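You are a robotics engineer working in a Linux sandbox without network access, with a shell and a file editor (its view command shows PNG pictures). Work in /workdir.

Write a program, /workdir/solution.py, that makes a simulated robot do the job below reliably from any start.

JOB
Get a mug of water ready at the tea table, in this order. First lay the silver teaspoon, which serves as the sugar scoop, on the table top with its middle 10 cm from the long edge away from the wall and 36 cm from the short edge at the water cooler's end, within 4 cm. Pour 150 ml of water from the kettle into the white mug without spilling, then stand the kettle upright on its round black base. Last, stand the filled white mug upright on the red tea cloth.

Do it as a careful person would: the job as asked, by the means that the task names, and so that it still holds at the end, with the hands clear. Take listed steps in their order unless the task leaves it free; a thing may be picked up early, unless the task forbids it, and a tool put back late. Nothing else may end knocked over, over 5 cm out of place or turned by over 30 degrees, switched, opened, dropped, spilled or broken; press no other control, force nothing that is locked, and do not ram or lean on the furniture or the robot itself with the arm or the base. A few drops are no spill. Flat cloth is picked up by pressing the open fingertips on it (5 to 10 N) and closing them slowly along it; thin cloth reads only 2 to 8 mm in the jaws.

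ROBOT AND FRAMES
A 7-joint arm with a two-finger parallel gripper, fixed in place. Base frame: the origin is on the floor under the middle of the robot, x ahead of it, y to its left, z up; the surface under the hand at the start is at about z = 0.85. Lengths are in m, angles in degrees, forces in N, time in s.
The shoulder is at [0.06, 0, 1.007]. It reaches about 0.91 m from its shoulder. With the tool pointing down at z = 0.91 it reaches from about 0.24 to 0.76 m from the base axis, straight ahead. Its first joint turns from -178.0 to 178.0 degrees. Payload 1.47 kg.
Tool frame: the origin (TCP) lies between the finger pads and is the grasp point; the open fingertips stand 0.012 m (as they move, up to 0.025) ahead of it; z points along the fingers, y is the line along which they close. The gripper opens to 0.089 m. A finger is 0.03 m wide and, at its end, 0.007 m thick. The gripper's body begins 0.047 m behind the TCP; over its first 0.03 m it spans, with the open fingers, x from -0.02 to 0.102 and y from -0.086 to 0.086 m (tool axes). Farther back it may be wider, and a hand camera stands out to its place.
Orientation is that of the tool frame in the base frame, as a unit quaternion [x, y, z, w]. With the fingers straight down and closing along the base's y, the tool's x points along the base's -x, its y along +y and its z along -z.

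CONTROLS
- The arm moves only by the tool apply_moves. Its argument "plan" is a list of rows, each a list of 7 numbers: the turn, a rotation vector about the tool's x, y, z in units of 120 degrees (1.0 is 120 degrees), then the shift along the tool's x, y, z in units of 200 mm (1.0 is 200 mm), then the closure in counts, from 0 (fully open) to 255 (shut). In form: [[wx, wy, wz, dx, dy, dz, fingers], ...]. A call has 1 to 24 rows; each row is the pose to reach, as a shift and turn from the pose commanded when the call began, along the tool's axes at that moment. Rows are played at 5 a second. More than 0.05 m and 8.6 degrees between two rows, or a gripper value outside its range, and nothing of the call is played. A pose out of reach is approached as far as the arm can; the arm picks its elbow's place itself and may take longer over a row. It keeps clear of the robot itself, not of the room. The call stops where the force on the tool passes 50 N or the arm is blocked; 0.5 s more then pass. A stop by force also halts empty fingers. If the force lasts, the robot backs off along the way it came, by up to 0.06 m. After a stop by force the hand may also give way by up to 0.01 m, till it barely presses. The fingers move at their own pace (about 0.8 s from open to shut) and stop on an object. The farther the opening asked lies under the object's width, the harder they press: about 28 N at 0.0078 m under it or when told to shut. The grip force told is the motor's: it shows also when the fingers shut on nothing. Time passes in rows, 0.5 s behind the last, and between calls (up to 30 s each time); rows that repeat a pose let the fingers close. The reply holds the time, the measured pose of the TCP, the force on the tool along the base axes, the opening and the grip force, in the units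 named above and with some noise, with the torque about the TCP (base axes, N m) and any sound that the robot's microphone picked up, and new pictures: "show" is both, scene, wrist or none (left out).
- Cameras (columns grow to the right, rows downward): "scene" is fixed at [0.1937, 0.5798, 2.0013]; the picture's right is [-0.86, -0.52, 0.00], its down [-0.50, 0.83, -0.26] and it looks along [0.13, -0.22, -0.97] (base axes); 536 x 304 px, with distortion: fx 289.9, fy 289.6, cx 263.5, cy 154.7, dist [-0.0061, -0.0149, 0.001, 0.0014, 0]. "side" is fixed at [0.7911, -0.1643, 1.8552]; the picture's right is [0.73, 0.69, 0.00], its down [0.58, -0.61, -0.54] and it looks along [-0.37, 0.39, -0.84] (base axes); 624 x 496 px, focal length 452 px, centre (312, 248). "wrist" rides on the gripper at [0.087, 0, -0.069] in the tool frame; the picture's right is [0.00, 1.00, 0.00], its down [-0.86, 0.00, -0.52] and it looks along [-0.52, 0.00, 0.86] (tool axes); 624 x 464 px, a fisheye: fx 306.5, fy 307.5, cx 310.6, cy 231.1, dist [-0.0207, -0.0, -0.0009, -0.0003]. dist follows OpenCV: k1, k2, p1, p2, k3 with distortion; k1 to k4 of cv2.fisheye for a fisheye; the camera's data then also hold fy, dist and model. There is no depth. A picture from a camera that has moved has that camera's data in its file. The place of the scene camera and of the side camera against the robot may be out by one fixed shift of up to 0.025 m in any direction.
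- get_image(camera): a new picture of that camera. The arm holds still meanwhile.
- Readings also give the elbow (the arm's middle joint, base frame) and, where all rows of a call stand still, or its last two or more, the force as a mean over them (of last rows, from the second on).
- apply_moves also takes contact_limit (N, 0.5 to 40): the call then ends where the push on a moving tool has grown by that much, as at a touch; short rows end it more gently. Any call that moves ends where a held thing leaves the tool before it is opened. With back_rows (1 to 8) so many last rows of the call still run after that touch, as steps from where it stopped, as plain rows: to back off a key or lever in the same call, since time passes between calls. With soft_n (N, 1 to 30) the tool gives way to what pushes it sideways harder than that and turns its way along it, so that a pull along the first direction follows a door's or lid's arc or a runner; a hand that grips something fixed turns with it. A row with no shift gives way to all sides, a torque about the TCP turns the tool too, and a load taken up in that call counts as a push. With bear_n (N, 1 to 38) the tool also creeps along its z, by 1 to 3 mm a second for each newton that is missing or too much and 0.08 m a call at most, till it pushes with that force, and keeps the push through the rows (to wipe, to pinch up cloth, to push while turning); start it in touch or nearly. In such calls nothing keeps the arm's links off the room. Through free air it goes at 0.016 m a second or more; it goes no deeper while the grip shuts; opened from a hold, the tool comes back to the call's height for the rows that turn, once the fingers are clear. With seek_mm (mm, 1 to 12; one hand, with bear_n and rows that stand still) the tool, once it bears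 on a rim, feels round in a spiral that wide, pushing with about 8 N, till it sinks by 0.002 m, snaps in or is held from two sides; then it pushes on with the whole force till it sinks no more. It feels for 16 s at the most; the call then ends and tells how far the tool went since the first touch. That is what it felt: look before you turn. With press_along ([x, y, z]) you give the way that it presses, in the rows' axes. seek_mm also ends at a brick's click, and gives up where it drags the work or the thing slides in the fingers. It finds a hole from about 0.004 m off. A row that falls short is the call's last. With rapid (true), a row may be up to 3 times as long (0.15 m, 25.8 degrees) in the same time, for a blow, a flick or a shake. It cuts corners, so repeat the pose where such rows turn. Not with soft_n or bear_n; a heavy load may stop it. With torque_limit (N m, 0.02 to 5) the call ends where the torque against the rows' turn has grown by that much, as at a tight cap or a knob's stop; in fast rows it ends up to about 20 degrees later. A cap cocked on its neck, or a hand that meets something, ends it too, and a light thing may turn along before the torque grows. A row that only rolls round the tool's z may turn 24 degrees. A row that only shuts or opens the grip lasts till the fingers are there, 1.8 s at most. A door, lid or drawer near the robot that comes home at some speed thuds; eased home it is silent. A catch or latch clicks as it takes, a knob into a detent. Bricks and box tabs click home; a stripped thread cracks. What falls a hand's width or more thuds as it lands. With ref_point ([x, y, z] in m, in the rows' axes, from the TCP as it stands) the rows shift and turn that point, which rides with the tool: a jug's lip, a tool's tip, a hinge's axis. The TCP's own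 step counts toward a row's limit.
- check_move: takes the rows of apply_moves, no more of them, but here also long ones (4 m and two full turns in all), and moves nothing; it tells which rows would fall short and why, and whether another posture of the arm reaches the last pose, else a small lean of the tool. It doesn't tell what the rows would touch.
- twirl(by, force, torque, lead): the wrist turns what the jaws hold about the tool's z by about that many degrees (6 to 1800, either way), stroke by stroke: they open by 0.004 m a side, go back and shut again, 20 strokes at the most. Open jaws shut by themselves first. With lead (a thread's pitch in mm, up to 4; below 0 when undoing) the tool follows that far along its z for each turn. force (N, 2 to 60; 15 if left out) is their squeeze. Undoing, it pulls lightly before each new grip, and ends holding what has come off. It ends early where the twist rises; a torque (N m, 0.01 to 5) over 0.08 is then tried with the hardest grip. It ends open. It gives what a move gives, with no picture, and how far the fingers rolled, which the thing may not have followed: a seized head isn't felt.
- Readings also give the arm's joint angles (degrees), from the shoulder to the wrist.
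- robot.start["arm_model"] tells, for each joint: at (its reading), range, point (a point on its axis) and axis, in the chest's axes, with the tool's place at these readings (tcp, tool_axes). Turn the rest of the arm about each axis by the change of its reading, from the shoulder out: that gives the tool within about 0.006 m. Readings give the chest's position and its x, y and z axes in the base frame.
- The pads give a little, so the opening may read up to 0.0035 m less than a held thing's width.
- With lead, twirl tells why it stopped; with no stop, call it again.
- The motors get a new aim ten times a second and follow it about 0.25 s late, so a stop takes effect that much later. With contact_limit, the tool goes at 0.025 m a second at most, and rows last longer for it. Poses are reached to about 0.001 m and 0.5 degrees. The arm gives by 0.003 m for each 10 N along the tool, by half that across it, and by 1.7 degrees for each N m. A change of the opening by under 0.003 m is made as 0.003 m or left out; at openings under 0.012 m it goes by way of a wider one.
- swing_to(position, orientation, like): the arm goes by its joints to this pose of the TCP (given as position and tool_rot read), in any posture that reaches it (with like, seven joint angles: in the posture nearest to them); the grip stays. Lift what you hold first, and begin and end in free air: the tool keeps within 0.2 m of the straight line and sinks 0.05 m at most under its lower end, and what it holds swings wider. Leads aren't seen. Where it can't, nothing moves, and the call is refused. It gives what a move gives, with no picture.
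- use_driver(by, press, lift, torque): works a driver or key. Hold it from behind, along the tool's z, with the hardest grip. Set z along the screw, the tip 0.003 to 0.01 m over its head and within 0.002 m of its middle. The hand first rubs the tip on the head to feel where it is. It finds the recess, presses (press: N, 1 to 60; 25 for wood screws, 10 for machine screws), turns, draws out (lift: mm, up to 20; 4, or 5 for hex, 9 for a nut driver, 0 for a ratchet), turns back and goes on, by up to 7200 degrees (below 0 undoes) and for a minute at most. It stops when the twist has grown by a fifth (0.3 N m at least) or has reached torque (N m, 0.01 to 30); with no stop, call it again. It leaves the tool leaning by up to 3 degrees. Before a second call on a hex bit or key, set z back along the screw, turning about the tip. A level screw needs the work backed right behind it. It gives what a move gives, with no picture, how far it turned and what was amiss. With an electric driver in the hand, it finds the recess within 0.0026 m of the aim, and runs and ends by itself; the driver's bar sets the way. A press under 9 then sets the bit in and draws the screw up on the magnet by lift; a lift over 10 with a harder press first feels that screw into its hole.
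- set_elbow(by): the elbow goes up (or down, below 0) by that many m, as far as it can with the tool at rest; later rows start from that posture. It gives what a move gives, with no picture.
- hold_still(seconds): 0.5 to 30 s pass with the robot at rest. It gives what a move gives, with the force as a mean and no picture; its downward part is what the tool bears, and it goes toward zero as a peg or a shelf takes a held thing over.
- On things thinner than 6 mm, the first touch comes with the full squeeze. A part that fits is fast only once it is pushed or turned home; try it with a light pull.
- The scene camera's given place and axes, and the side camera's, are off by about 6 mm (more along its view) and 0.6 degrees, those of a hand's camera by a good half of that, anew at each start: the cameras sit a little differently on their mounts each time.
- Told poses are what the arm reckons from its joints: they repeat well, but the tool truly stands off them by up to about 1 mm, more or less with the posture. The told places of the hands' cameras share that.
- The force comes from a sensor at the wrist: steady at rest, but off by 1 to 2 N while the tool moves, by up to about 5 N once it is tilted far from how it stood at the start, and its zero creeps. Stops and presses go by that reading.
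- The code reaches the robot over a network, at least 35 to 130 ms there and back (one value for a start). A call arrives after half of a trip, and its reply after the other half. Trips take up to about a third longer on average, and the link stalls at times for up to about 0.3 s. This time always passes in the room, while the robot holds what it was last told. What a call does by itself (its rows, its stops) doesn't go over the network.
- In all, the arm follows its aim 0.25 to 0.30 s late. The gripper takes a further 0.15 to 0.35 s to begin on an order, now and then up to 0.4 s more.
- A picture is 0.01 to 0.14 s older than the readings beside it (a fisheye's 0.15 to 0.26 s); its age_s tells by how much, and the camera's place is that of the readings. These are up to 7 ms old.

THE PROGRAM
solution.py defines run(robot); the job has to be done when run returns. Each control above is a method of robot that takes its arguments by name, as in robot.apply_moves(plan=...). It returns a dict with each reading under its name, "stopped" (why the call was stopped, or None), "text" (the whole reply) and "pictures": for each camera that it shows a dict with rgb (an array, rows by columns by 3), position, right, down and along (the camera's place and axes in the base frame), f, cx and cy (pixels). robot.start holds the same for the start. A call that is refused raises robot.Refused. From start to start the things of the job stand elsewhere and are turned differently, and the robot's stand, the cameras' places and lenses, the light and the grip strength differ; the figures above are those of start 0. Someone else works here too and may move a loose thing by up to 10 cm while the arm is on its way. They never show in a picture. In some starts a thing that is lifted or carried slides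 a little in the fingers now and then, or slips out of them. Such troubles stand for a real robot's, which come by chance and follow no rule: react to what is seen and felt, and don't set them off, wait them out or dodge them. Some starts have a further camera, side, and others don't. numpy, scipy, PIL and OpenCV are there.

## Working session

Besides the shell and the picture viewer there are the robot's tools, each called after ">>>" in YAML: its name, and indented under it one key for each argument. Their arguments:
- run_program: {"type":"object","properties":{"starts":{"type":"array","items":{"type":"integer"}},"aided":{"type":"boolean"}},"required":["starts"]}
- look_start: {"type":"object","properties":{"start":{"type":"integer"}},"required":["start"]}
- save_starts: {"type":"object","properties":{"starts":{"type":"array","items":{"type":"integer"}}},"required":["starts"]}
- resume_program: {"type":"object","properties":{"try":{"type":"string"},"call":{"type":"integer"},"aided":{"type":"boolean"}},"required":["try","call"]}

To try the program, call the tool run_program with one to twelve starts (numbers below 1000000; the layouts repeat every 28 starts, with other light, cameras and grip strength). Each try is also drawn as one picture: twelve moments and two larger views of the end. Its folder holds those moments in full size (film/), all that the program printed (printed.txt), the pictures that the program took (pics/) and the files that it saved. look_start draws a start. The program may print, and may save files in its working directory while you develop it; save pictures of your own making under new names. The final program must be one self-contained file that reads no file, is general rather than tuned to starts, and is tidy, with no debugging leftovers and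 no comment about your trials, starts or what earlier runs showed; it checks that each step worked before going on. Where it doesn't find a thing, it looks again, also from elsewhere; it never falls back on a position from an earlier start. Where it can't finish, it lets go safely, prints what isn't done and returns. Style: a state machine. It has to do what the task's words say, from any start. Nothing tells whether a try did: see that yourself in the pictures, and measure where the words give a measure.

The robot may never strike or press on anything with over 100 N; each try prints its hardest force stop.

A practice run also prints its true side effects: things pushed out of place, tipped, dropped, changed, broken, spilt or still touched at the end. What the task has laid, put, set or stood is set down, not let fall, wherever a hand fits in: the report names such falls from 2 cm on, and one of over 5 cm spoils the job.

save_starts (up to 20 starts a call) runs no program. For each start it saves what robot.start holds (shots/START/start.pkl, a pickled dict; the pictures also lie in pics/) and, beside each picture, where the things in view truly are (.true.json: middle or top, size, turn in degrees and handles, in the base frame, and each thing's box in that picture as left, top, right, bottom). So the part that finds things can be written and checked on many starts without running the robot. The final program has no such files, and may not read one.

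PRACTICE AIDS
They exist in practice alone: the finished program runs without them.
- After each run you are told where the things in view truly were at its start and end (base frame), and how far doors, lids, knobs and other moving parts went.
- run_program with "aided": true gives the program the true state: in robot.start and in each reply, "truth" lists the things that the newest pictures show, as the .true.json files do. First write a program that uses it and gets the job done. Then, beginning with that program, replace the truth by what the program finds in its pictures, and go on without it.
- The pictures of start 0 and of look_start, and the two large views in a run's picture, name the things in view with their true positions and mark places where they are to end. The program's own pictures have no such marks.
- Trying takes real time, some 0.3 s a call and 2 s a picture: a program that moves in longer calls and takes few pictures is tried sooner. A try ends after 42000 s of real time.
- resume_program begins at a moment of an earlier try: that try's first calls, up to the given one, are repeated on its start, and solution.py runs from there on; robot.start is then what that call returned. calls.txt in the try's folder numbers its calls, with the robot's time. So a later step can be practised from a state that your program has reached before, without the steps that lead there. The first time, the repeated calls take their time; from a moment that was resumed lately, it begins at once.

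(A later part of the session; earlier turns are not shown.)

```bash
cd /workdir; ls; ls src dev runs; wc -l src/*; cat src/a_head.py src/w_world.py
```

```text
dev
pics
runs
shots
solution.py
src
start0
dev:
calib.py
cam.py
common.py
e1.py
e2.py
e3.py
e4.py
e5.py
lib0.py
list.py
m_scene.png
m_side.png
m_wrist.png
mont.py
room.py
sheet.png
sheet.py
tp.py
v1.py
x0.npy

runs:
003_start0
004_start0
005_start0
006_start0
007_start1
007_start2

src:
a_head.py
c_plan.py
w_world.py
  147 src/a_head.py
  409 src/c_plan.py
   16 src/w_world.py
  572 total
"""Get a mug of water ready at the tea table.

A state machine lays the teaspoon down, pours 150 ml from the kettle into the white mug, stands
the kettle on its base and stands the mug on the tea cloth.

Things are found by fitting their outlines in the hand camera's pictures. Moves are chosen from
candidates that are checked for reach and for clearance. The kettle is too heavy for a plain pinch
of its handle, so it is taken from the side, with one finger through the loop. The water is
metered by weight.

Units are m, rad, N and s. Points are in the robot's base frame unless said otherwise.
"""
import copy
import itertools
from collections import Counter, namedtuple
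from enum import Enum, auto

import cv2
import numpy as np
from scipy.optimize import least_squares
from scipy.spatial.transform import Rotation

DEG = np.pi / 180
UP = np.array([0.0, 0.0, 1.0])

# The job.
SPOON_FROM_FRONT, SPOON_FROM_COOLER = 0.10, 0.36
WATER_ML = 150.0
ML_PER_N = 1000 / 9.81

# The furniture, in the table's frame: x away from the cooler, y toward the wall.
TABLE_Z = 0.85
TABLE_HALF = np.array([0.46, 0.225])
WALL_Y = 0.238
COOLER_X, COOLER_Y = -0.50, -0.10

# The things, each in its own frame: the origin under its middle, x toward its handle or bowl.
MUG_R, MUG_H = 0.039, 0.095
JAR_R, JAR_H = 0.055, 0.19
BASE_R, BASE_H, BASE_SEAT = 0.0895, 0.023, 0.019
KETTLE_R, LID_R, LID_H = 0.078, 0.059, 0.199
LIP = np.array([-0.082, 0.0, 0.196])
SPOON_HALF, SPOON_NECK_H, SPOON_SAG = 0.07, 0.009, 0.003

# The hand, in the tool's frame.
FULL_OPENING = 0.089
CAMERA_AT = np.array([0.087, 0.0, -0.069])
CAMERA_TILT = 31.1 * DEG


class Setback(Exception):
    """A step did not work out."""


# ---------------------------------------------------------------------------------------------
# Geometry
# ---------------------------------------------------------------------------------------------

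def unit(v):
    v = np.asarray(v, float)
    return v / (np.linalg.norm(v, axis=-1, keepdims=True) + 1e-12)


def wrap(angle):
    return (angle + np.pi) % (2 * np.pi) - np.pi


def heading(angle):
    """Level unit vectors at these azimuths."""
    return np.stack([np.cos(angle), np.sin(angle), np.zeros_like(angle)], -1)


def ring(radius, z, count):
    return radius * heading(np.arange(count) * 2 * np.pi / count) + z * UP


def turn(vector):
    return Rotation.from_rotvec(vector).as_matrix()


def turn_of(matrix):
    return Rotation.from_matrix(matrix).as_rotvec()


def axes(z, x):
    """The orientation with this z axis and its x axis as near to x as can be."""
    z = unit(z)
    x = unit(np.asarray(x, float) - np.dot(x, z) * z)
    return np.column_stack([x, np.cross(z, x), z])


class Pose:
    """A place p and an orientation R. With @ it acts on another pose or on points."""

    def __init__(self, p=(0, 0, 0), R=None):
        self.p = np.array(p, float)
        self.R = np.eye(3) if R is None else np.array(R, float)

    @classmethod
    def upright(cls, x, y, yaw=0.0, z=TABLE_Z):
        return cls([x, y, z], turn(UP * yaw))

    def __matmul__(self, other):
        if isinstance(other, Pose):
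            return Pose(self.p + self.R @ other.p, self.R @ other.R)
        return np.asarray(other, float) @ self.R.T + self.p

    def inverse(self):
        return Pose(-self.R.T @ self.p, self.R.T)

    def shifted(self, by):
        return Pose(self.p + by, self.R)

    def backed(self, by):
        return self.shifted(-by * self.R[:, 2])

    def at_height(self, z):
        return Pose([self.p[0], self.p[1], z], self.R)

    @property
    def yaw(self):
        return np.arctan2(self.R[1, 0], self.R[0, 0])

    @property
    def tilt(self):
        return np.arccos(np.clip(self.R[2, 2], -1, 1))


def apart(a, b):
    """The level distance between two poses."""
    return np.linalg.norm(a.p[:2] - b.p[:2])


def twist(a, b):
    """The turn about the vertical from pose a to pose b."""
    q = Rotation.from_matrix(b.R @ a.R.T).as_quat()
    return wrap(2 * np.arctan2(q[2], q[3]))


def between(a, b, steps, spin=None):
    """Poses on the straight way from a to b, without a, turning by spin about the vertical."""
    spin = twist(a, b) if spin is None else spin
    part = np.arange(1, steps + 1)[:, None] / steps
    rest = turn_of(turn(-UP * spin) @ b.R @ a.R.T)
    turns = turn(part * spin * UP) @ turn(part * rest) @ a.R
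    return [Pose(p, R) for p, R in zip(a.p + part * (b.p - a.p), turns)]


class World:
    """Where the things are, as last seen. others holds (pose, is a mug) for the bystanders."""

    def __init__(self):
        self.table = self.spoon = self.mug = self.kettle = self.base = self.cloth = None
        self.others = []

    @property
    def spoon_goal(self):
        return self.table @ [SPOON_FROM_COOLER - TABLE_HALF[0], SPOON_FROM_FRONT - TABLE_HALF[1], 0]

    @property
    def spoon_on_mug(self):
        return self.spoon.p[2] > TABLE_Z + MUG_H / 2
```

```bash
cd /workdir; cat src/c_plan.py
```

```text
# ---------------------------------------------------------------------------------------------
# Reach and clearance
# ---------------------------------------------------------------------------------------------

class Kinematics:
    """The arm as a chain of turning joints, worked out for many postures at once."""

    def __init__(self, start):
        model, chest = start["arm_model"], np.array(start["chest position"])
        self.home = np.radians(model["at"])
        self.range = np.radians(model["range"])
        self.points = np.array(model["point"]) + chest
        self.axes = unit(model["axis"])
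        self.cross = np.cross(np.eye(3)[None], self.axes[:, None])
        self.tool = Pose(np.array(model["tcp"]) + chest, np.array(model["tool_axes"]).T)
        self.shoulder = self.points[0]

    def forward(self, q):
        """The tool's places and orientations, and the joints' points and axes."""
        R, p = np.tile(np.eye(3), (len(q), 1, 1)), np.zeros((len(q), 3))
        points, directions = [], []
        for j, angle in enumerate((q - self.home).T[:, :, None, None]):
            points.append(p + R @ self.points[j])
            directions.append(R @ self.axes[j])
            k = self.cross[j]
            R = R @ (np.eye(3) + np.sin(angle) * k + (1 - np.cos(angle)) * (k @ k))
            p = points[-1] - R @ self.points[j]
        return p + R @ self.tool.p, R @ self.tool.R, np.stack(points, 1), np.stack(directions, 1)

    def solve(self, q, places, turns, rounds):
        """Postures near q for these tool poses, how far they miss, and their joints' points."""
        for _ in range(rounds):
            p, R, points, directions = self.forward(q)
            error = np.hstack([places - p, 0.3 * turn_of(turns @ R.transpose(0, 2, 1))])
            J_t = np.concatenate([np.cross(directions, p[:, None] - points), 0.3 * directions], 2)
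            J = J_t.transpose(0, 2, 1)
            inverse = J_t @ np.linalg.inv(J @ J_t + 2e-4 * np.eye(6))
            ease = (-q * [0, 0, 0.06, 0, 0.02, 0, 0])[..., None]
            step = (inverse @ (error[..., None] - J @ ease) + ease)[..., 0]
            q = q + step / np.maximum(1, np.abs(step).max(1, keepdims=True) / 0.4)
        return q, np.linalg.norm(error, axis=1), points

    def postures(self, poses):
        """Elbow-up postures for these tool poses."""
        places, turns = np.array([a.p for a in poses]), np.array([a.R for a in poses])
        wrists = places - 0.2 * turns[:, :, 2] - self.shoulder
        q = np.tile(np.radians([0, -5, 0, 105, 0, 70, 0]), (len(poses), 1))
        q[:, 0] = np.arctan2(wrists[:, 1], wrists[:, 0])
        left = Rotation.from_matrix(self.forward(q)[1].transpose(0, 2, 1) @ turns).as_quat()
        q[:, 6] = wrap(2 * np.arctan2(left[:, 2], left[:, 3]))
        q = self.solve(q, places, turns, 20)[0]
        q[:, 6] = wrap(q[:, 6])
        return q

    def slack(self, q):
        """How far each posture is from a joint's limit and from the stretched arm."""
        limits = np.minimum(q - self.range[:, 0], self.range[:, 1] - q).min(1)
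        return np.minimum(limits, q[:, 3] - 22 * DEG)


def fingertip(opening):
    """How far the fingertips stand ahead of the TCP."""
    return 0.025 - 0.013 * (opening / FULL_OPENING) ** 2


def hand_balls(opening):
    """The hand with its camera and the wrist as balls (x, y, z, radius) in the tool's frame."""
    half, tip = opening / 2, fingertip(opening)
    balls = [(*CAMERA_AT, 0.024), (0.068, 0, -0.10, 0.012), (0.048, 0, -0.125, 0.014)]
    balls += [(0, 0, z, 0.045) for z in (-0.17, -0.21, -0.25)]
    for side in (-1, 1):
        balls += [(x, side * (half + 0.005), tip - back, 0.007)
                  for x in (-0.009, 0.009) for back in (0.007, 0.022, 0.037)]
        balls += [(0, side * (half + 0.022), tip - 0.055, 0.018),
                  (0, side * (0.6 * half + 0.036), -0.062, 0.016)]
        balls += [(0, side * y, z, r) for y, z, r in
                  ((0.026, -0.07, 0.025), (0.022, -0.10, 0.032), (0.014, -0.13, 0.038))]
    return np.array(balls)


def balls_of(points, radius):
    return np.column_stack([points, np.full(len(points), radius)])


def placed(pose, balls):
    return np.column_stack([pose @ balls[:, :3], balls[:, 3]])


KETTLE_HANDLE = balls_of([(x, 0, z) for x, z in (
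    (0.07, 0.178), (0.09, 0.177), (0.11, 0.17), (0.119, 0.15), (0.12, 0.13), (0.121, 0.11),
    (0.122, 0.09), (0.123, 0.07), (0.12, 0.05), (0.10, 0.045))], 0.014)
KETTLE_FITTINGS = np.array([
    (-0.072, 0, 0.188, 0.011), (-0.06, 0, 0.172, 0.012), (-0.016, 0, 0.214, 0.014),
    (0.044, -0.076, 0.022, 0.009), (0.055, -0.095, 0.025, 0.016)])
KETTLE_SHELL = np.vstack([KETTLE_HANDLE, KETTLE_FITTINGS] + [
    balls_of(ring(r, z, count), 0) for r, z, count in
    ((0.04, 0, 6), (KETTLE_R, 0, 20), (0.076, 0.05, 14), (0.071, 0.10, 14), (0.065, 0.15, 14),
     (0.06, 0.204, 12))])
MUG_HANDLE = np.array([(0.052, 0, 0.076, 0.01), (0.066, 0, 0.056, 0.013), (0.052, 0, 0.034, 0.01)])
MUG_SHELL = np.vstack([MUG_HANDLE] + [balls_of(ring(MUG_R, z, 14), 0) for z in (0, 0.05, MUG_H)])
SPOON_SHELL = np.array([(x, 0, 0.008, 0.006) for x in np.arange(-0.066, 0.02, 0.014)]
                       + [(0.038, 0, 0.008, 0.014), (0.056, 0, 0.01, 0.014)])
NO_LOAD = np.zeros((0, 4))


class Obstacles:
    """The room and the things in it. The parts named in without are left out."""

    def __init__(self, world, without=()):
        self.to_table = world.table.inverse()
        self.top = "table" not in without
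        self.cones, balls = [], [NO_LOAD]
        shapes = {"kettle": (KETTLE_R + 0.002, LID_R + 0.002, 0.206, KETTLE_FITTINGS),
                  "mug": (MUG_R, MUG_R, MUG_H, MUG_HANDLE),
                  "base": (BASE_R, BASE_R, BASE_H, NO_LOAD)}
        for name, (foot, head, height, extras) in shapes.items():
            pose = getattr(world, name)
            if name not in without:
                self.cones.append((pose.p, foot, head, height))
                balls.append(placed(pose, extras))
        for pose, is_mug in world.others:
            radius, height = (MUG_R, MUG_H) if is_mug else (JAR_R, JAR_H)
            self.cones.append((pose.p, radius, radius, height))
            balls.append(placed(pose, MUG_HANDLE if is_mug else NO_LOAD))
        if "kettle" not in without and "handle" not in without:
            balls.append(placed(world.kettle, KETTLE_HANDLE))
        if "spoon" not in without:
            balls.append(placed(world.spoon, SPOON_SHELL))
        self.balls = np.vstack(balls)

    def clearance(self, centres, radii):
        """The least gap between balls (..., n, 3) and the obstacles."""
        x, y, z = np.moveaxis(self.to_table @ centres, -1, 0)
        gap = np.minimum(WALL_Y - y, corner_gap(x - COOLER_X, COOLER_Y - y))
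        if self.top:
            gap = np.minimum(gap, 2 * corner_gap(z, -TABLE_HALF[1] - y) - radii)
        for foot_at, foot, head, height in self.cones:
            dx, dy, dz = np.moveaxis(centres - foot_at, -1, 0)
            radius = foot + (head - foot) * np.clip(dz / height, 0, 1)
            gap = np.minimum(gap, corner_gap(np.hypot(dx, dy) - radius, dz - height))
        square = (centres ** 2).sum(-1)
        for ball in self.balls:
            away = np.sqrt(np.abs(square - 2 * centres @ ball[:3] + ball[:3] @ ball[:3]))
            gap = np.minimum(gap, away - ball[3])
        return (gap - radii).min(-1)


def corner_gap(a, b):
    """The signed distance to the region where both a and b are below zero."""
    return np.where((a > 0) & (b > 0), np.hypot(a, b), np.maximum(a, b))


# ---------------------------------------------------------------------------------------------
# Choosing moves
# ---------------------------------------------------------------------------------------------

SPOON_OPENING, LOOP_OPENING, PINCH_OPENING = 0.028, 0.046, 0.05
CARRY_HEIGHT = 0.13
LOOP_APPROACH = 0.075
LIP_BEHIND, LIP_ABOVE = 0.020, 0.018
STEEPEST_POUR = 92 * DEG
LEAST_ROOM = 0.008

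Choice = namedtuple("Choice", "merit room posture plan")
NO_CHOICE = Choice(-np.inf, -np.inf, None, None)


def best_of(rooms, costs, postures, plans, enough=0.035):
    """The plan with most room, less its cost. Room beyond enough earns nothing."""
    merits = np.where(rooms > LEAST_ROOM, np.minimum(rooms, enough) - costs, -np.inf)
    i = int(np.argmax(merits))
    return Choice(merits[i], rooms[i], postures[i], plans[i]) if merits[i] > -np.inf else NO_CHOICE


def loop_grip(side, slope):
    """The tool in the kettle's frame when it takes the handle's bar from one side."""
    R = axes([0, -side * np.cos(slope), -np.sin(slope)], UP)
    return Pose([0.119, 0, 0.138], turn([0, -3 * DEG, 0]) @ R)


def down_grip(at, lean, way):
    """A grip from above, closing along y, leaning toward x, with the camera at x times way."""
    return Pose(at, axes([-np.sin(lean), 0, -np.cos(lean)], [way, 0, 0]))


def pouring_pose(mug, yaw, tilt):
    """The kettle tilted over the mug, as low as its foot allows, with its handle toward yaw."""
    R = turn(UP * yaw) @ turn([0, -tilt, 0])
    height = max(MUG_H + LIP_ABOVE, LIP[2] * np.cos(tilt) + np.interp(
        tilt, [0, 30 * DEG, 68 * DEG], [CARRY_HEIGHT, 0.10, 0.04]))
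    return Pose(mug.p + LIP_BEHIND * heading(yaw) + height * UP - R @ LIP, R)


class Planner:
    def __init__(self, kinematics, world):
        self.kin, self.world = kinematics, world

    def rate(self, paths, opening, obstacles, posture=None, load=NO_LOAD):
        """For tool paths of equal length: the room that each leaves, and its last posture.

        A path that comes near the end of the arm's reach counts as leaving little room.
        """
        places = np.array([[a.p for a in path] for path in paths])
        turns = np.array([[a.R for a in path] for path in paths])
        q = (self.kin.postures([path[0] for path in paths]) if posture is None
             else np.broadcast_to(posture, (len(paths), 7)))
        balls = np.vstack([hand_balls(opening), load])
        radii = np.r_[balls[:, 3], 0.055, 0.055, 0.06]
        rooms = np.full(len(paths), np.inf)
        for p, R in zip(places.swapaxes(0, 1), turns.swapaxes(0, 1)):
            q, miss, joints = self.kin.solve(q, p, R, 5)
            wrist, elbow = joints[:, 5:6], joints[:, 3:4]
            forearm = wrist + np.array([0, 0.3, 0.6])[:, None] * (elbow - wrist)
            centres = np.hstack([p[:, None] + balls[:, :3] @ R.transpose(0, 2, 1), forearm])
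            own = np.linalg.norm((centres[:, :-3] - self.kin.shoulder)[..., :2], axis=-1).min(1)
            rooms = np.min([rooms, obstacles.clearance(centres, radii), own - 0.14,
                            np.where(miss < 0.003, 0.1 * self.kin.slack(q), -1)], 0)
        return rooms, q

    def way_to(self, start, posture, goal, opening, obstacles, load=NO_LOAD):
        """A free path of the tool to goal: straight if that leaves room, else over a high point."""
        end = self.kin.postures([goal])[0]
        inward = unit((self.kin.shoulder - (start.p + goal.p) / 2) * [1, 1, 0])
        paths, costs = [], []
        for level, pull, extra in itertools.product((None, 0.22, 0.30, 0.38), (0, 0.1), (0, 1)):
            spin = twist(start, goal)
            spin -= extra * np.copysign(2 * np.pi, spin)
            ends = [a if level is None else a.at_height(max(a.p[2], TABLE_Z + level))
                    for a in (start, goal)]
            across = [a.shifted(pull * inward * np.sin(np.pi * (i + 1) / 20))
                      for i, a in enumerate(between(*ends, 20, spin))]
            paths.append(between(start, ends[0], 4) + across + between(ends[1], goal, 4))
            costs.append(0.01 * (level or 0) + 0.02 * pull + 0.001 * abs(spin))
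        rooms, q = self.rate(paths, opening, obstacles, posture, load)
        costs = np.array(costs) + 0.1 * (np.abs(q[:, 6] - end[6]) > np.pi)
        return best_of(rooms, costs, q, paths, enough=0.03)

    def view(self, target, distances, slopes, azimuths, posture, count=1):
        """Tool poses from which the hand camera looks at target, the handiest first."""
        poses, costs = [], []
        for (i, distance), (j, slope), azimuth in itertools.product(
                enumerate(distances), enumerate(slopes), azimuths):
            ahead, pitch = heading(azimuth), slope - CAMERA_TILT
            R = axes(ahead * np.cos(pitch) - UP * np.sin(pitch), ahead + UP)
            along = ahead * np.cos(slope) - UP * np.sin(slope)
            poses.append(Pose(target - distance * along - R @ CAMERA_AT, R))
            costs.append(0.004 * (i + j))
        rooms, q = self.rate([[a] for a in poses], FULL_OPENING, Obstacles(self.world))
        merits = np.minimum(rooms, 0.05) - costs - 0.003 * np.abs(q - posture).max(1)
        return [poses[i] for i in np.argsort(-merits) if rooms[i] > 0.02][:count]

    def spoon_place(self, grip, world=None):
        """Where and how turned to lay the spoon, held with this grip. The plan is its pose."""
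        world = world or self.world
        offsets = np.vstack([[0, 0, 0], ring(0.011, 0, 6), ring(0.022, 0, 10)])
        places = [Pose(world.spoon_goal + offset, turn(UP * yaw))
                  for offset in offsets for yaw in np.arange(-180, 180, 15) * DEG]
        paths = [[(a @ grip).shifted(UP * h) for h in (0.12, 0.06, 0)] for a in places]
        load = placed(grip.inverse(), SPOON_SHELL)
        rooms, q = self.rate(paths, SPOON_OPENING, Obstacles(world, ("spoon", "table")), None, load)
        costs = [0.6 * np.linalg.norm(a.p - world.spoon_goal)
                 + 0.002 * abs(wrap(a.yaw - world.spoon.yaw)) for a in places]
        return best_of(rooms, np.array(costs), q, places, enough=0.025)

    def spoon_grip(self, world=None):
        """How to take the spoon so that it can be laid down. The plan is the grip."""
        world, best = world or self.world, NO_CHOICE
        obstacles = Obstacles(world, ("spoon", "table", "mug") if world.spoon_on_mug
                              else ("spoon", "table"))
        for lean, way in itertools.product(np.array([0, 14, -14]) * DEG, (-1, 1)):
            tips = Pose([0, 0, 0.0005 + 0.015 * abs(np.sin(lean))], down_grip(UP, lean, way).R)
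            grip = tips.backed(fingertip(0))
            path = [(world.spoon @ grip).backed(d) for d in (0.09, 0.04, 0)]
            (room,), _ = self.rate([path], SPOON_OPENING, obstacles)
            if room > LEAST_ROOM:
                place = self.spoon_place(grip, world)
                merit = min(place.merit, room) - 0.02 * abs(lean) - 0.001 * way
                if merit > best.merit:
                    best = Choice(merit, min(room, place.room), None, grip)
                if best.merit > 0.02:
                    break
        return best

    def pour(self, kettle, grip, posture, world=None):
        """From which side to pour with the lifted kettle. The plan is (yaw, the kettle's path)."""
        world = world or self.world
        spins = np.arange(-195, 196, 15) * DEG
        plans, paths = [], []
        for spin in spins:
            yaw = kettle.yaw + spin
            way = between(kettle, pouring_pose(world.mug, yaw, 0), 14, spin)
            tilting = [pouring_pose(world.mug, yaw, t) for t in np.linspace(0, STEEPEST_POUR, 11)]
            plans.append((yaw, way))
            paths.append([a @ grip for a in way + tilting + tilting[-3::-2]])
        rooms, q = self.rate(paths, 0.024, Obstacles(world, ("kettle", "mug")), posture,
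                             placed(grip.inverse(), KETTLE_SHELL))
        return best_of(rooms, 0.003 * np.abs(spins), q, plans)

    def seat(self, kettle, grip, posture, world=None):
        """How to bring the lifted kettle onto its base. The plan is the kettle's path above it."""
        world = world or self.world
        plans, paths, costs = [], [], []
        for spin, bow in itertools.product(np.arange(-210, 211, 15) * DEG, (0, 0.06)):
            seated = Pose(world.base.p + BASE_SEAT * UP, turn(UP * (kettle.yaw + spin)))
            above = seated.at_height(TABLE_Z + CARRY_HEIGHT)
            way = [a.shifted(bow * np.sin(np.pi * (i + 1) / 14) * world.table.R[:, 0])
                   for i, a in enumerate(between(kettle, above, 14, spin))]
            plans.append(way)
            paths.append([a @ grip for a in way + between(above, seated, 3)])
            costs.append(0.003 * abs(spin) + 0.02 * bow)
        obstacles = Obstacles(world, ("kettle", "base", "table"))
        rooms, q = self.rate(paths, LOOP_OPENING, obstacles, posture,
                             placed(grip.inverse(), KETTLE_SHELL))
        leave, _ = self.rate([[path[-1].backed(LOOP_APPROACH)] for path in paths],
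                             LOOP_OPENING, obstacles, q)
        return best_of(np.minimum(rooms, leave), np.array(costs), q, plans)

    def kettle_grip(self, world=None):
        """How to take the kettle so that it can pour and reach its base. The plan is the grip."""
        world, best = world or self.world, NO_CHOICE
        lifted = world.kettle.at_height(TABLE_Z + CARRY_HEIGHT)
        for slope, side in itertools.product(np.array([30, 38]) * DEG, (1, -1)):
            if slope > 31 * DEG and best.room > 0.015:
                break
            grip = loop_grip(side, slope)
            taken = world.kettle @ grip
            path = [taken.backed(LOOP_APPROACH), taken] + between(taken, lifted @ grip, 3)
            (room,), (q,) = self.rate([path], LOOP_OPENING, Obstacles(world, ("kettle",)))
            pour = self.pour(lifted, grip, q, world) if room > LEAST_ROOM else NO_CHOICE
            if pour.plan is not None:
                seat = self.seat(pour.plan[1][-1], grip, pour.posture, world)
                merit = min(room, pour.merit, seat.merit) + 0.2 * (pour.merit + seat.merit)
                if merit > best.merit:
                    best = Choice(merit, min(room, pour.room, seat.room), q, grip)
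        return best

    def kettle_shift(self, spoon_to_lay):
        """How to slide the kettle, by the top of its handle, to where the job can be done.

        The plan is (the grip, the kettle's path).
        """
        world, start, best = self.world, self.world.kettle, NO_CHOICE
        things = Obstacles(world, ("kettle", "table"))
        steps = np.arange(-0.15, 0.151, 0.03)
        moves = sorted(itertools.product(steps, steps, np.arange(-180, 181, 30) * DEG),
                       key=lambda m: np.hypot(m[0], m[1]) + 0.04 * abs(m[2]))
        least = min(0.01, things.clearance(start @ KETTLE_SHELL[:, :3], KETTLE_SHELL[:, 3]) - 0.001)
        grips = [down_grip([0.105, 0, 0.176], lean * DEG, way)
                 for lean, way in ((20, -1), (40, -1), (0, 1), (-15, 1), (-30, 1))]
        tried = []
        for dx, dy, spin in moves[1:]:
            end = Pose(start.p + world.table.R @ [dx, dy, 0], turn(UP * (start.yaw + spin)))
            if (np.any(np.abs((world.table.inverse() @ end.p)[:2]) > TABLE_HALF - KETTLE_R - 0.02)
                    or any(apart(end, a) < 0.05 and abs(wrap(end.yaw - a.yaw)) < 0.1 for a in tried)):
                continue
            gap = things.clearance(end @ KETTLE_SHELL[:, :3], KETTLE_SHELL[:, 3])
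            crowding = np.linalg.norm(end @ KETTLE_SHELL[:, :3] - world.spoon_goal, axis=1).min()
            if gap < 0.025 or (spoon_to_lay and crowding < 0.085):
                continue
            halfway = Pose(end.p, start.R)
            for way in (between(start, end, 12, spin),
                        between(start, halfway, 4) + between(halfway, end, 8, spin)):
                shells = np.array([a @ KETTLE_SHELL[:, :3] for a in way])
                if things.clearance(shells, KETTLE_SHELL[:, 3]).min() > least:
                    break
            else:
                continue
            tried.append(end)
            paths = [[(start @ g).backed(0.07)] + [a @ g for a in [start] + way]
                     + [(end @ g).backed(0.07)] for g in grips]
            rooms, q = self.rate(paths, PINCH_OPENING, things)
            pinch = best_of(rooms, 0.001 * np.arange(len(grips)), q, grips)
            if pinch.plan is None:
                continue
            after = copy.copy(world)
            after.kettle = end
            room = min(pinch.room, self.kettle_grip(after).room)
            if spoon_to_lay and room > LEAST_ROOM:
                room = min(room, self.spoon_grip(after).room)
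            if room > max(best.room, LEAST_ROOM):
                best = Choice(room, room, None, (pinch.plan, way))
            if best.room > 0.02 or (best.plan is not None and len(tried) > 25):
                break
        return best

    def mug_grip(self):
        """How to take the mug round its body and carry it to the cloth. The plan is the grip."""
        world = self.world
        angles = np.array([0, 20, -20, 40, -40, 180, 160, -160, 140, -140]) * DEG
        grips = [Pose(R=turn(UP * a)) @ down_grip(UP * (MUG_H - 0.022), 0, -1) for a in angles]
        paths = [[(world.mug @ g).backed(d) for d in (0.1, 0.05, 0)] for g in grips]
        rooms, q = self.rate(paths, FULL_OPENING, Obstacles(world, ("mug",)))
        rooms = np.minimum(rooms, [self.mug_place(g).room for g in grips])
        return best_of(rooms, 0.01 * np.abs(np.sin(angles)) + 0.002 * np.abs(q[:, 6]), q, grips)

    def mug_place(self, grip):
        """How turned to stand the held mug on the cloth. The plan is its pose."""
        world = self.world
        spins = np.arange(-90, 91, 15) * DEG
        places = [Pose(world.cloth.p + offset, turn(UP * (world.mug.yaw + spin)))
                  for offset in np.vstack([[0, 0, 0], ring(0.025, 0, 6)]) for spin in spins]
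        rooms, q = self.rate([[(a @ grip).backed(d) for d in (0.08, 0)] for a in places],
                             FULL_OPENING, Obstacles(world, ("mug", "table")), None,
                             placed(grip.inverse(), MUG_SHELL))
        costs = [0.5 * apart(a, world.cloth) + 0.004 * abs(wrap(a.yaw - world.mug.yaw))
                 for a in places]
        return best_of(rooms, np.array(costs), q, places, enough=0.025)
```

```bash
cd /workdir; cat dev/tp.py dev/cam.py dev/common.py dev/lib0.py
```

```text
from common import *
import time,sys
exec(''.join(open('/workdir/src/'+f).read() for f in ['a_head.py','w_world.py','c_plan.py']))
def tworld(T):
    w=World(); t=T['tea table top']; w.table=Pose.upright(*t['top'][:2],t['yaw']*DEG)
    def mk(n,off,z=TABLE_Z):
        o=T[n]; y=o.get('yaw',0)*DEG; c=np.array(o['centre'])-off*heading(y); return Pose.upright(c[0],c[1],y,z)
    w.kettle=mk('kettle',0.0276); w.mug=mk('mug',0.019); w.base=mk('kettle base',0); w.cloth=mk('tea cloth',0); w.spoon=mk('teaspoon',0,0.942)
    w.others=[(w.table@Pose.upright(-0.025,0.147,-90*DEG,0),True),(w.table@Pose.upright(0.099,0.120,20*DEG,0),True),(w.table@Pose.upright(0.36,0.125,0,0),False)]
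    return w
if __name__=='__main__':
  for s in [int(x) for x in sys.argv[1:]] or range(28):
    d,T=load(s); w=tworld(T); P=Planner(Kinematics(d),w); t0=time.time()
    sg=P.spoon_grip(); out='%d spoon %.3f'%(s,sg.room)
    if sg.plan is not None:
        pl=P.spoon_place(sg.plan).plan; out+=' z%s off %.3f yaw %.0f'%(np.round(sg.plan.R[0,[0,2]],1),np.linalg.norm(pl.p-w.spoon_goal),pl.yaw/DEG)
    kg=P.kettle_grip(); out+=' | kettle %.3f'%kg.room
    if kg.plan is not None:
        l=w.kettle.at_height(TABLE_Z+CARRY_HEIGHT); po=P.pour(l,kg.plan,kg.posture); se=P.seat(po.plan[1][-1],kg.plan,po.posture)
        out+=' z%s pour %.3f %.0f seat %.3f %.0f'%(np.round(kg.plan.R[1:,2],2),po.room,po.plan[0]/DEG,se.room,se.plan[-1].yaw/DEG)
    out+=' | mug %.3f  %.1fs'%(P.mug_grip().room,time.time()-t0)
    if min(sg.room,kg.room)<0.012:
        sh=P.kettle_shift(True); out+='\n    shift %.3f'%sh.room
        if sh.plan: e=sh.plan[1][-1]; out+=' %s %.0f grip %s %.1fs'%(np.round(w.table.R.T@(e.p-w.kettle.p),2),e.yaw/DEG,np.round(sh.plan[0].R[0,[0,2]],2),time.time()-t0)
    print(out,flush=True)
import numpy as np, cv2
class Cam:
    def __init__(s,pic):
        s.rgb=np.asarray(pic['rgb']); s.p=np.array(pic['position'],float)
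        M=np.column_stack([pic['right'],pic['down'],pic['along']]); U,_,V=np.linalg.svd(M); s.R=U@V
        s.f=np.array([pic['f'],pic.get('fy',pic['f'])]); s.c=np.array([pic['cx'],pic['cy']]); s.model=pic.get('model'); s.k=pic.get('dist')
    def project(s,P):
        q=(np.asarray(P,float)-s.p)@s.R
        if s.model=='fisheye':
            r=np.hypot(q[...,0],q[...,1])+1e-12; t=np.arctan2(r,q[...,2]); k=s.k; t2=t*t
            xy=q[...,:2]*(t*(1+t2*(k[0]+t2*(k[1]+t2*(k[2]+t2*k[3]))))/r)[...,None]
        else:
            xy=q[...,:2]/np.maximum(q[...,2:],1e-6)
            if s.k is not None:
                k=s.k; x,y=xy[...,0],xy[...,1]; r2=np.minimum(x*x+y*y,2); g=1+r2*(k[0]+r2*(k[1]+r2*k[4]))
                xy=np.stack([x*g+2*k[2]*x*y+k[3]*(r2+2*x*x),y*g+k[2]*(r2+2*y*y)+2*k[3]*x*y],-1)
        return xy*s.f+s.c
    def ray(s,uv):
        xy=(np.asarray(uv,float)-s.c)/s.f
        if s.model=='fisheye':
            d=np.linalg.norm(xy,axis=-1)+1e-12; t=d.copy(); k=s.k
            for _ in range(6): t2=t*t; t=d/(1+t2*(k[0]+t2*(k[1]+t2*(k[2]+t2*k[3]))))
            q=np.concatenate([xy*(np.sin(t)/d)[...,None],np.cos(t)[...,None]],-1)
        else:
            q=np.concatenate([xy,np.ones(xy.shape[:-1]+(1,))],-1); q/=np.linalg.norm(q,axis=-1,keepdims=True)
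        return q@s.R.T
    def plane(s,o,ex,ey,x0,x1,y0,y1,res,grid=0.01,gain=1.5):
        xs=np.arange(x0,x1,res); ys=np.arange(y1,y0,-res)
        P=np.array(o)+xs[None,:,None]*np.array(ex)+ys[:,None,None]*np.array(ey)
        uv=s.project(P).astype(np.float32)
        im=cv2.remap(s.rgb,uv[...,0],uv[...,1],cv2.INTER_CUBIC)
        im=(255*(im/255.)**(1/gain)).astype(np.uint8)
        if grid:
            for x in np.arange(np.ceil(x0/grid),x1/grid):
                for y in np.arange(np.ceil(y0/grid),y1/grid):
                    c=(int(round((x*grid-x0)/res)),int(round((y1-y*grid)/res)))
                    big=x%5==0 and y%5==0
                    cv2.circle(im,c,2 if big else 0,(255,0,0) if big else (0,255,255),-1)
                    if big and (x==0 or y==0): cv2.putText(im,'%d'%round((x+y)*grid*1000),(c[0]+3,c[1]-3),0,0.35,(255,255,0),1)
        return im
import pickle, json, glob, os, numpy as np, cv2
def load(s):
    d=pickle.load(open(f'/workdir/shots/{s}/start.pkl','rb'))
    T={}
    for f in glob.glob(f'/workdir/shots/{s}/pics/*.true.json'):
        for t in json.load(open(f))['things']: T.setdefault(t['name'],t)
    return d,T
def save(p,rgb): cv2.imwrite(p,np.ascontiguousarray(rgb[...,::-1]))
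import numpy as np, cv2, pickle, time
from scipy.spatial.transform import Rotation as Rot
UP=np.array([0,0,1.0])
def unit(v):
    v=np.asarray(v,float); return v/np.linalg.norm(v)
def flat(a): return np.array([np.cos(a),np.sin(a),0.0])
def frame(z,x):
    z=unit(z); x=unit(np.asarray(x,float)-np.dot(x,z)*z); return np.column_stack([x,np.cross(z,x),z])
def rot(v): return Rot.from_rotvec(v).as_matrix()
class Arm:
    def __init__(s,robot):
        s.r=robot; s.last=robot.start; s.p=np.array(s.last['position']); s.R=Rot.from_quat(s.last['tool_rot']).as_matrix(); s.g=0; s.log=[]
    def meas(s): return np.array(s.last['position']),Rot.from_quat(s.last['tool_rot']).as_matrix()
    def sync(s): s.p,s.R=s.meas()
    def play(s,poses,**kw):
        for i in range(0,len(poses),24):
            ch=poses[i:i+24]
            rows=[[*(Rot.from_matrix(s.R.T@R).as_rotvec(degrees=True)/120),*(s.R.T@(p-s.p)/0.2),int(s.g)] for p,R in ch]
            s.last=s.r.apply_moves(plan=[[float(x) for x in r] for r in rows],**kw)
            if s.last['stopped']:
                print('STOP',s.last['stopped']); s.sync(); return s.last
            s.p,s.R=ch[-1]
        return s.last
    def line(s,p,R=None,step=0.03,turn=6,hold=0,**kw):
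        p=np.asarray(p,float); R=s.R if R is None else R
        w=Rot.from_matrix(R@s.R.T).as_rotvec()
        n=int(max(1,np.ceil(np.linalg.norm(p-s.p)/step),np.ceil(np.degrees(np.linalg.norm(w))/turn)))
        return s.play([(s.p+(p-s.p)*k/n,rot(w*k/n)@s.R) for k in range(1,n+1)]+[(p,R)]*hold,**kw)
    def grip(s,g,n=5):
        s.g=g; return s.play([(s.p,s.R)]*n)
    def swing(s,p,R,like=None):
        kw={} if like is None else dict(like=[float(x) for x in like])
        s.last=s.r.swing_to(position=[float(x) for x in p],orientation=[float(x) for x in Rot.from_matrix(R).as_quat()],**kw); s.p=np.array(p,float); s.R=R; return s.last
    def pic(s,cam='wrist',tag=None):
        r=s.r.get_image(camera=cam); s.log.append((tag,cam,r)); return r
    def st(s,tag='',q=False):
        l=s.last; p,R=s.meas()
        print(tag,'t',l['time'],'dp',np.round((p-s.p)*1000,1),'dR',np.round(Rot.from_matrix(R@s.R.T).as_rotvec(degrees=True),1),'F',l.get('mean force',l['contact_force']),'M',l['moment'],'op',l['opening'],l['gripper_force'],*(['q',np.round(l['joint angles']).astype(int)] if q else []))
    def dump(s): pickle.dump(s.log,open('log.pkl','wb'))
def truth(r): return {t['name']:t for t in r['truth']}
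CAM=np.array([0.087,0,-0.069]); ALONG=unit([-0.517,0,0.856])
```

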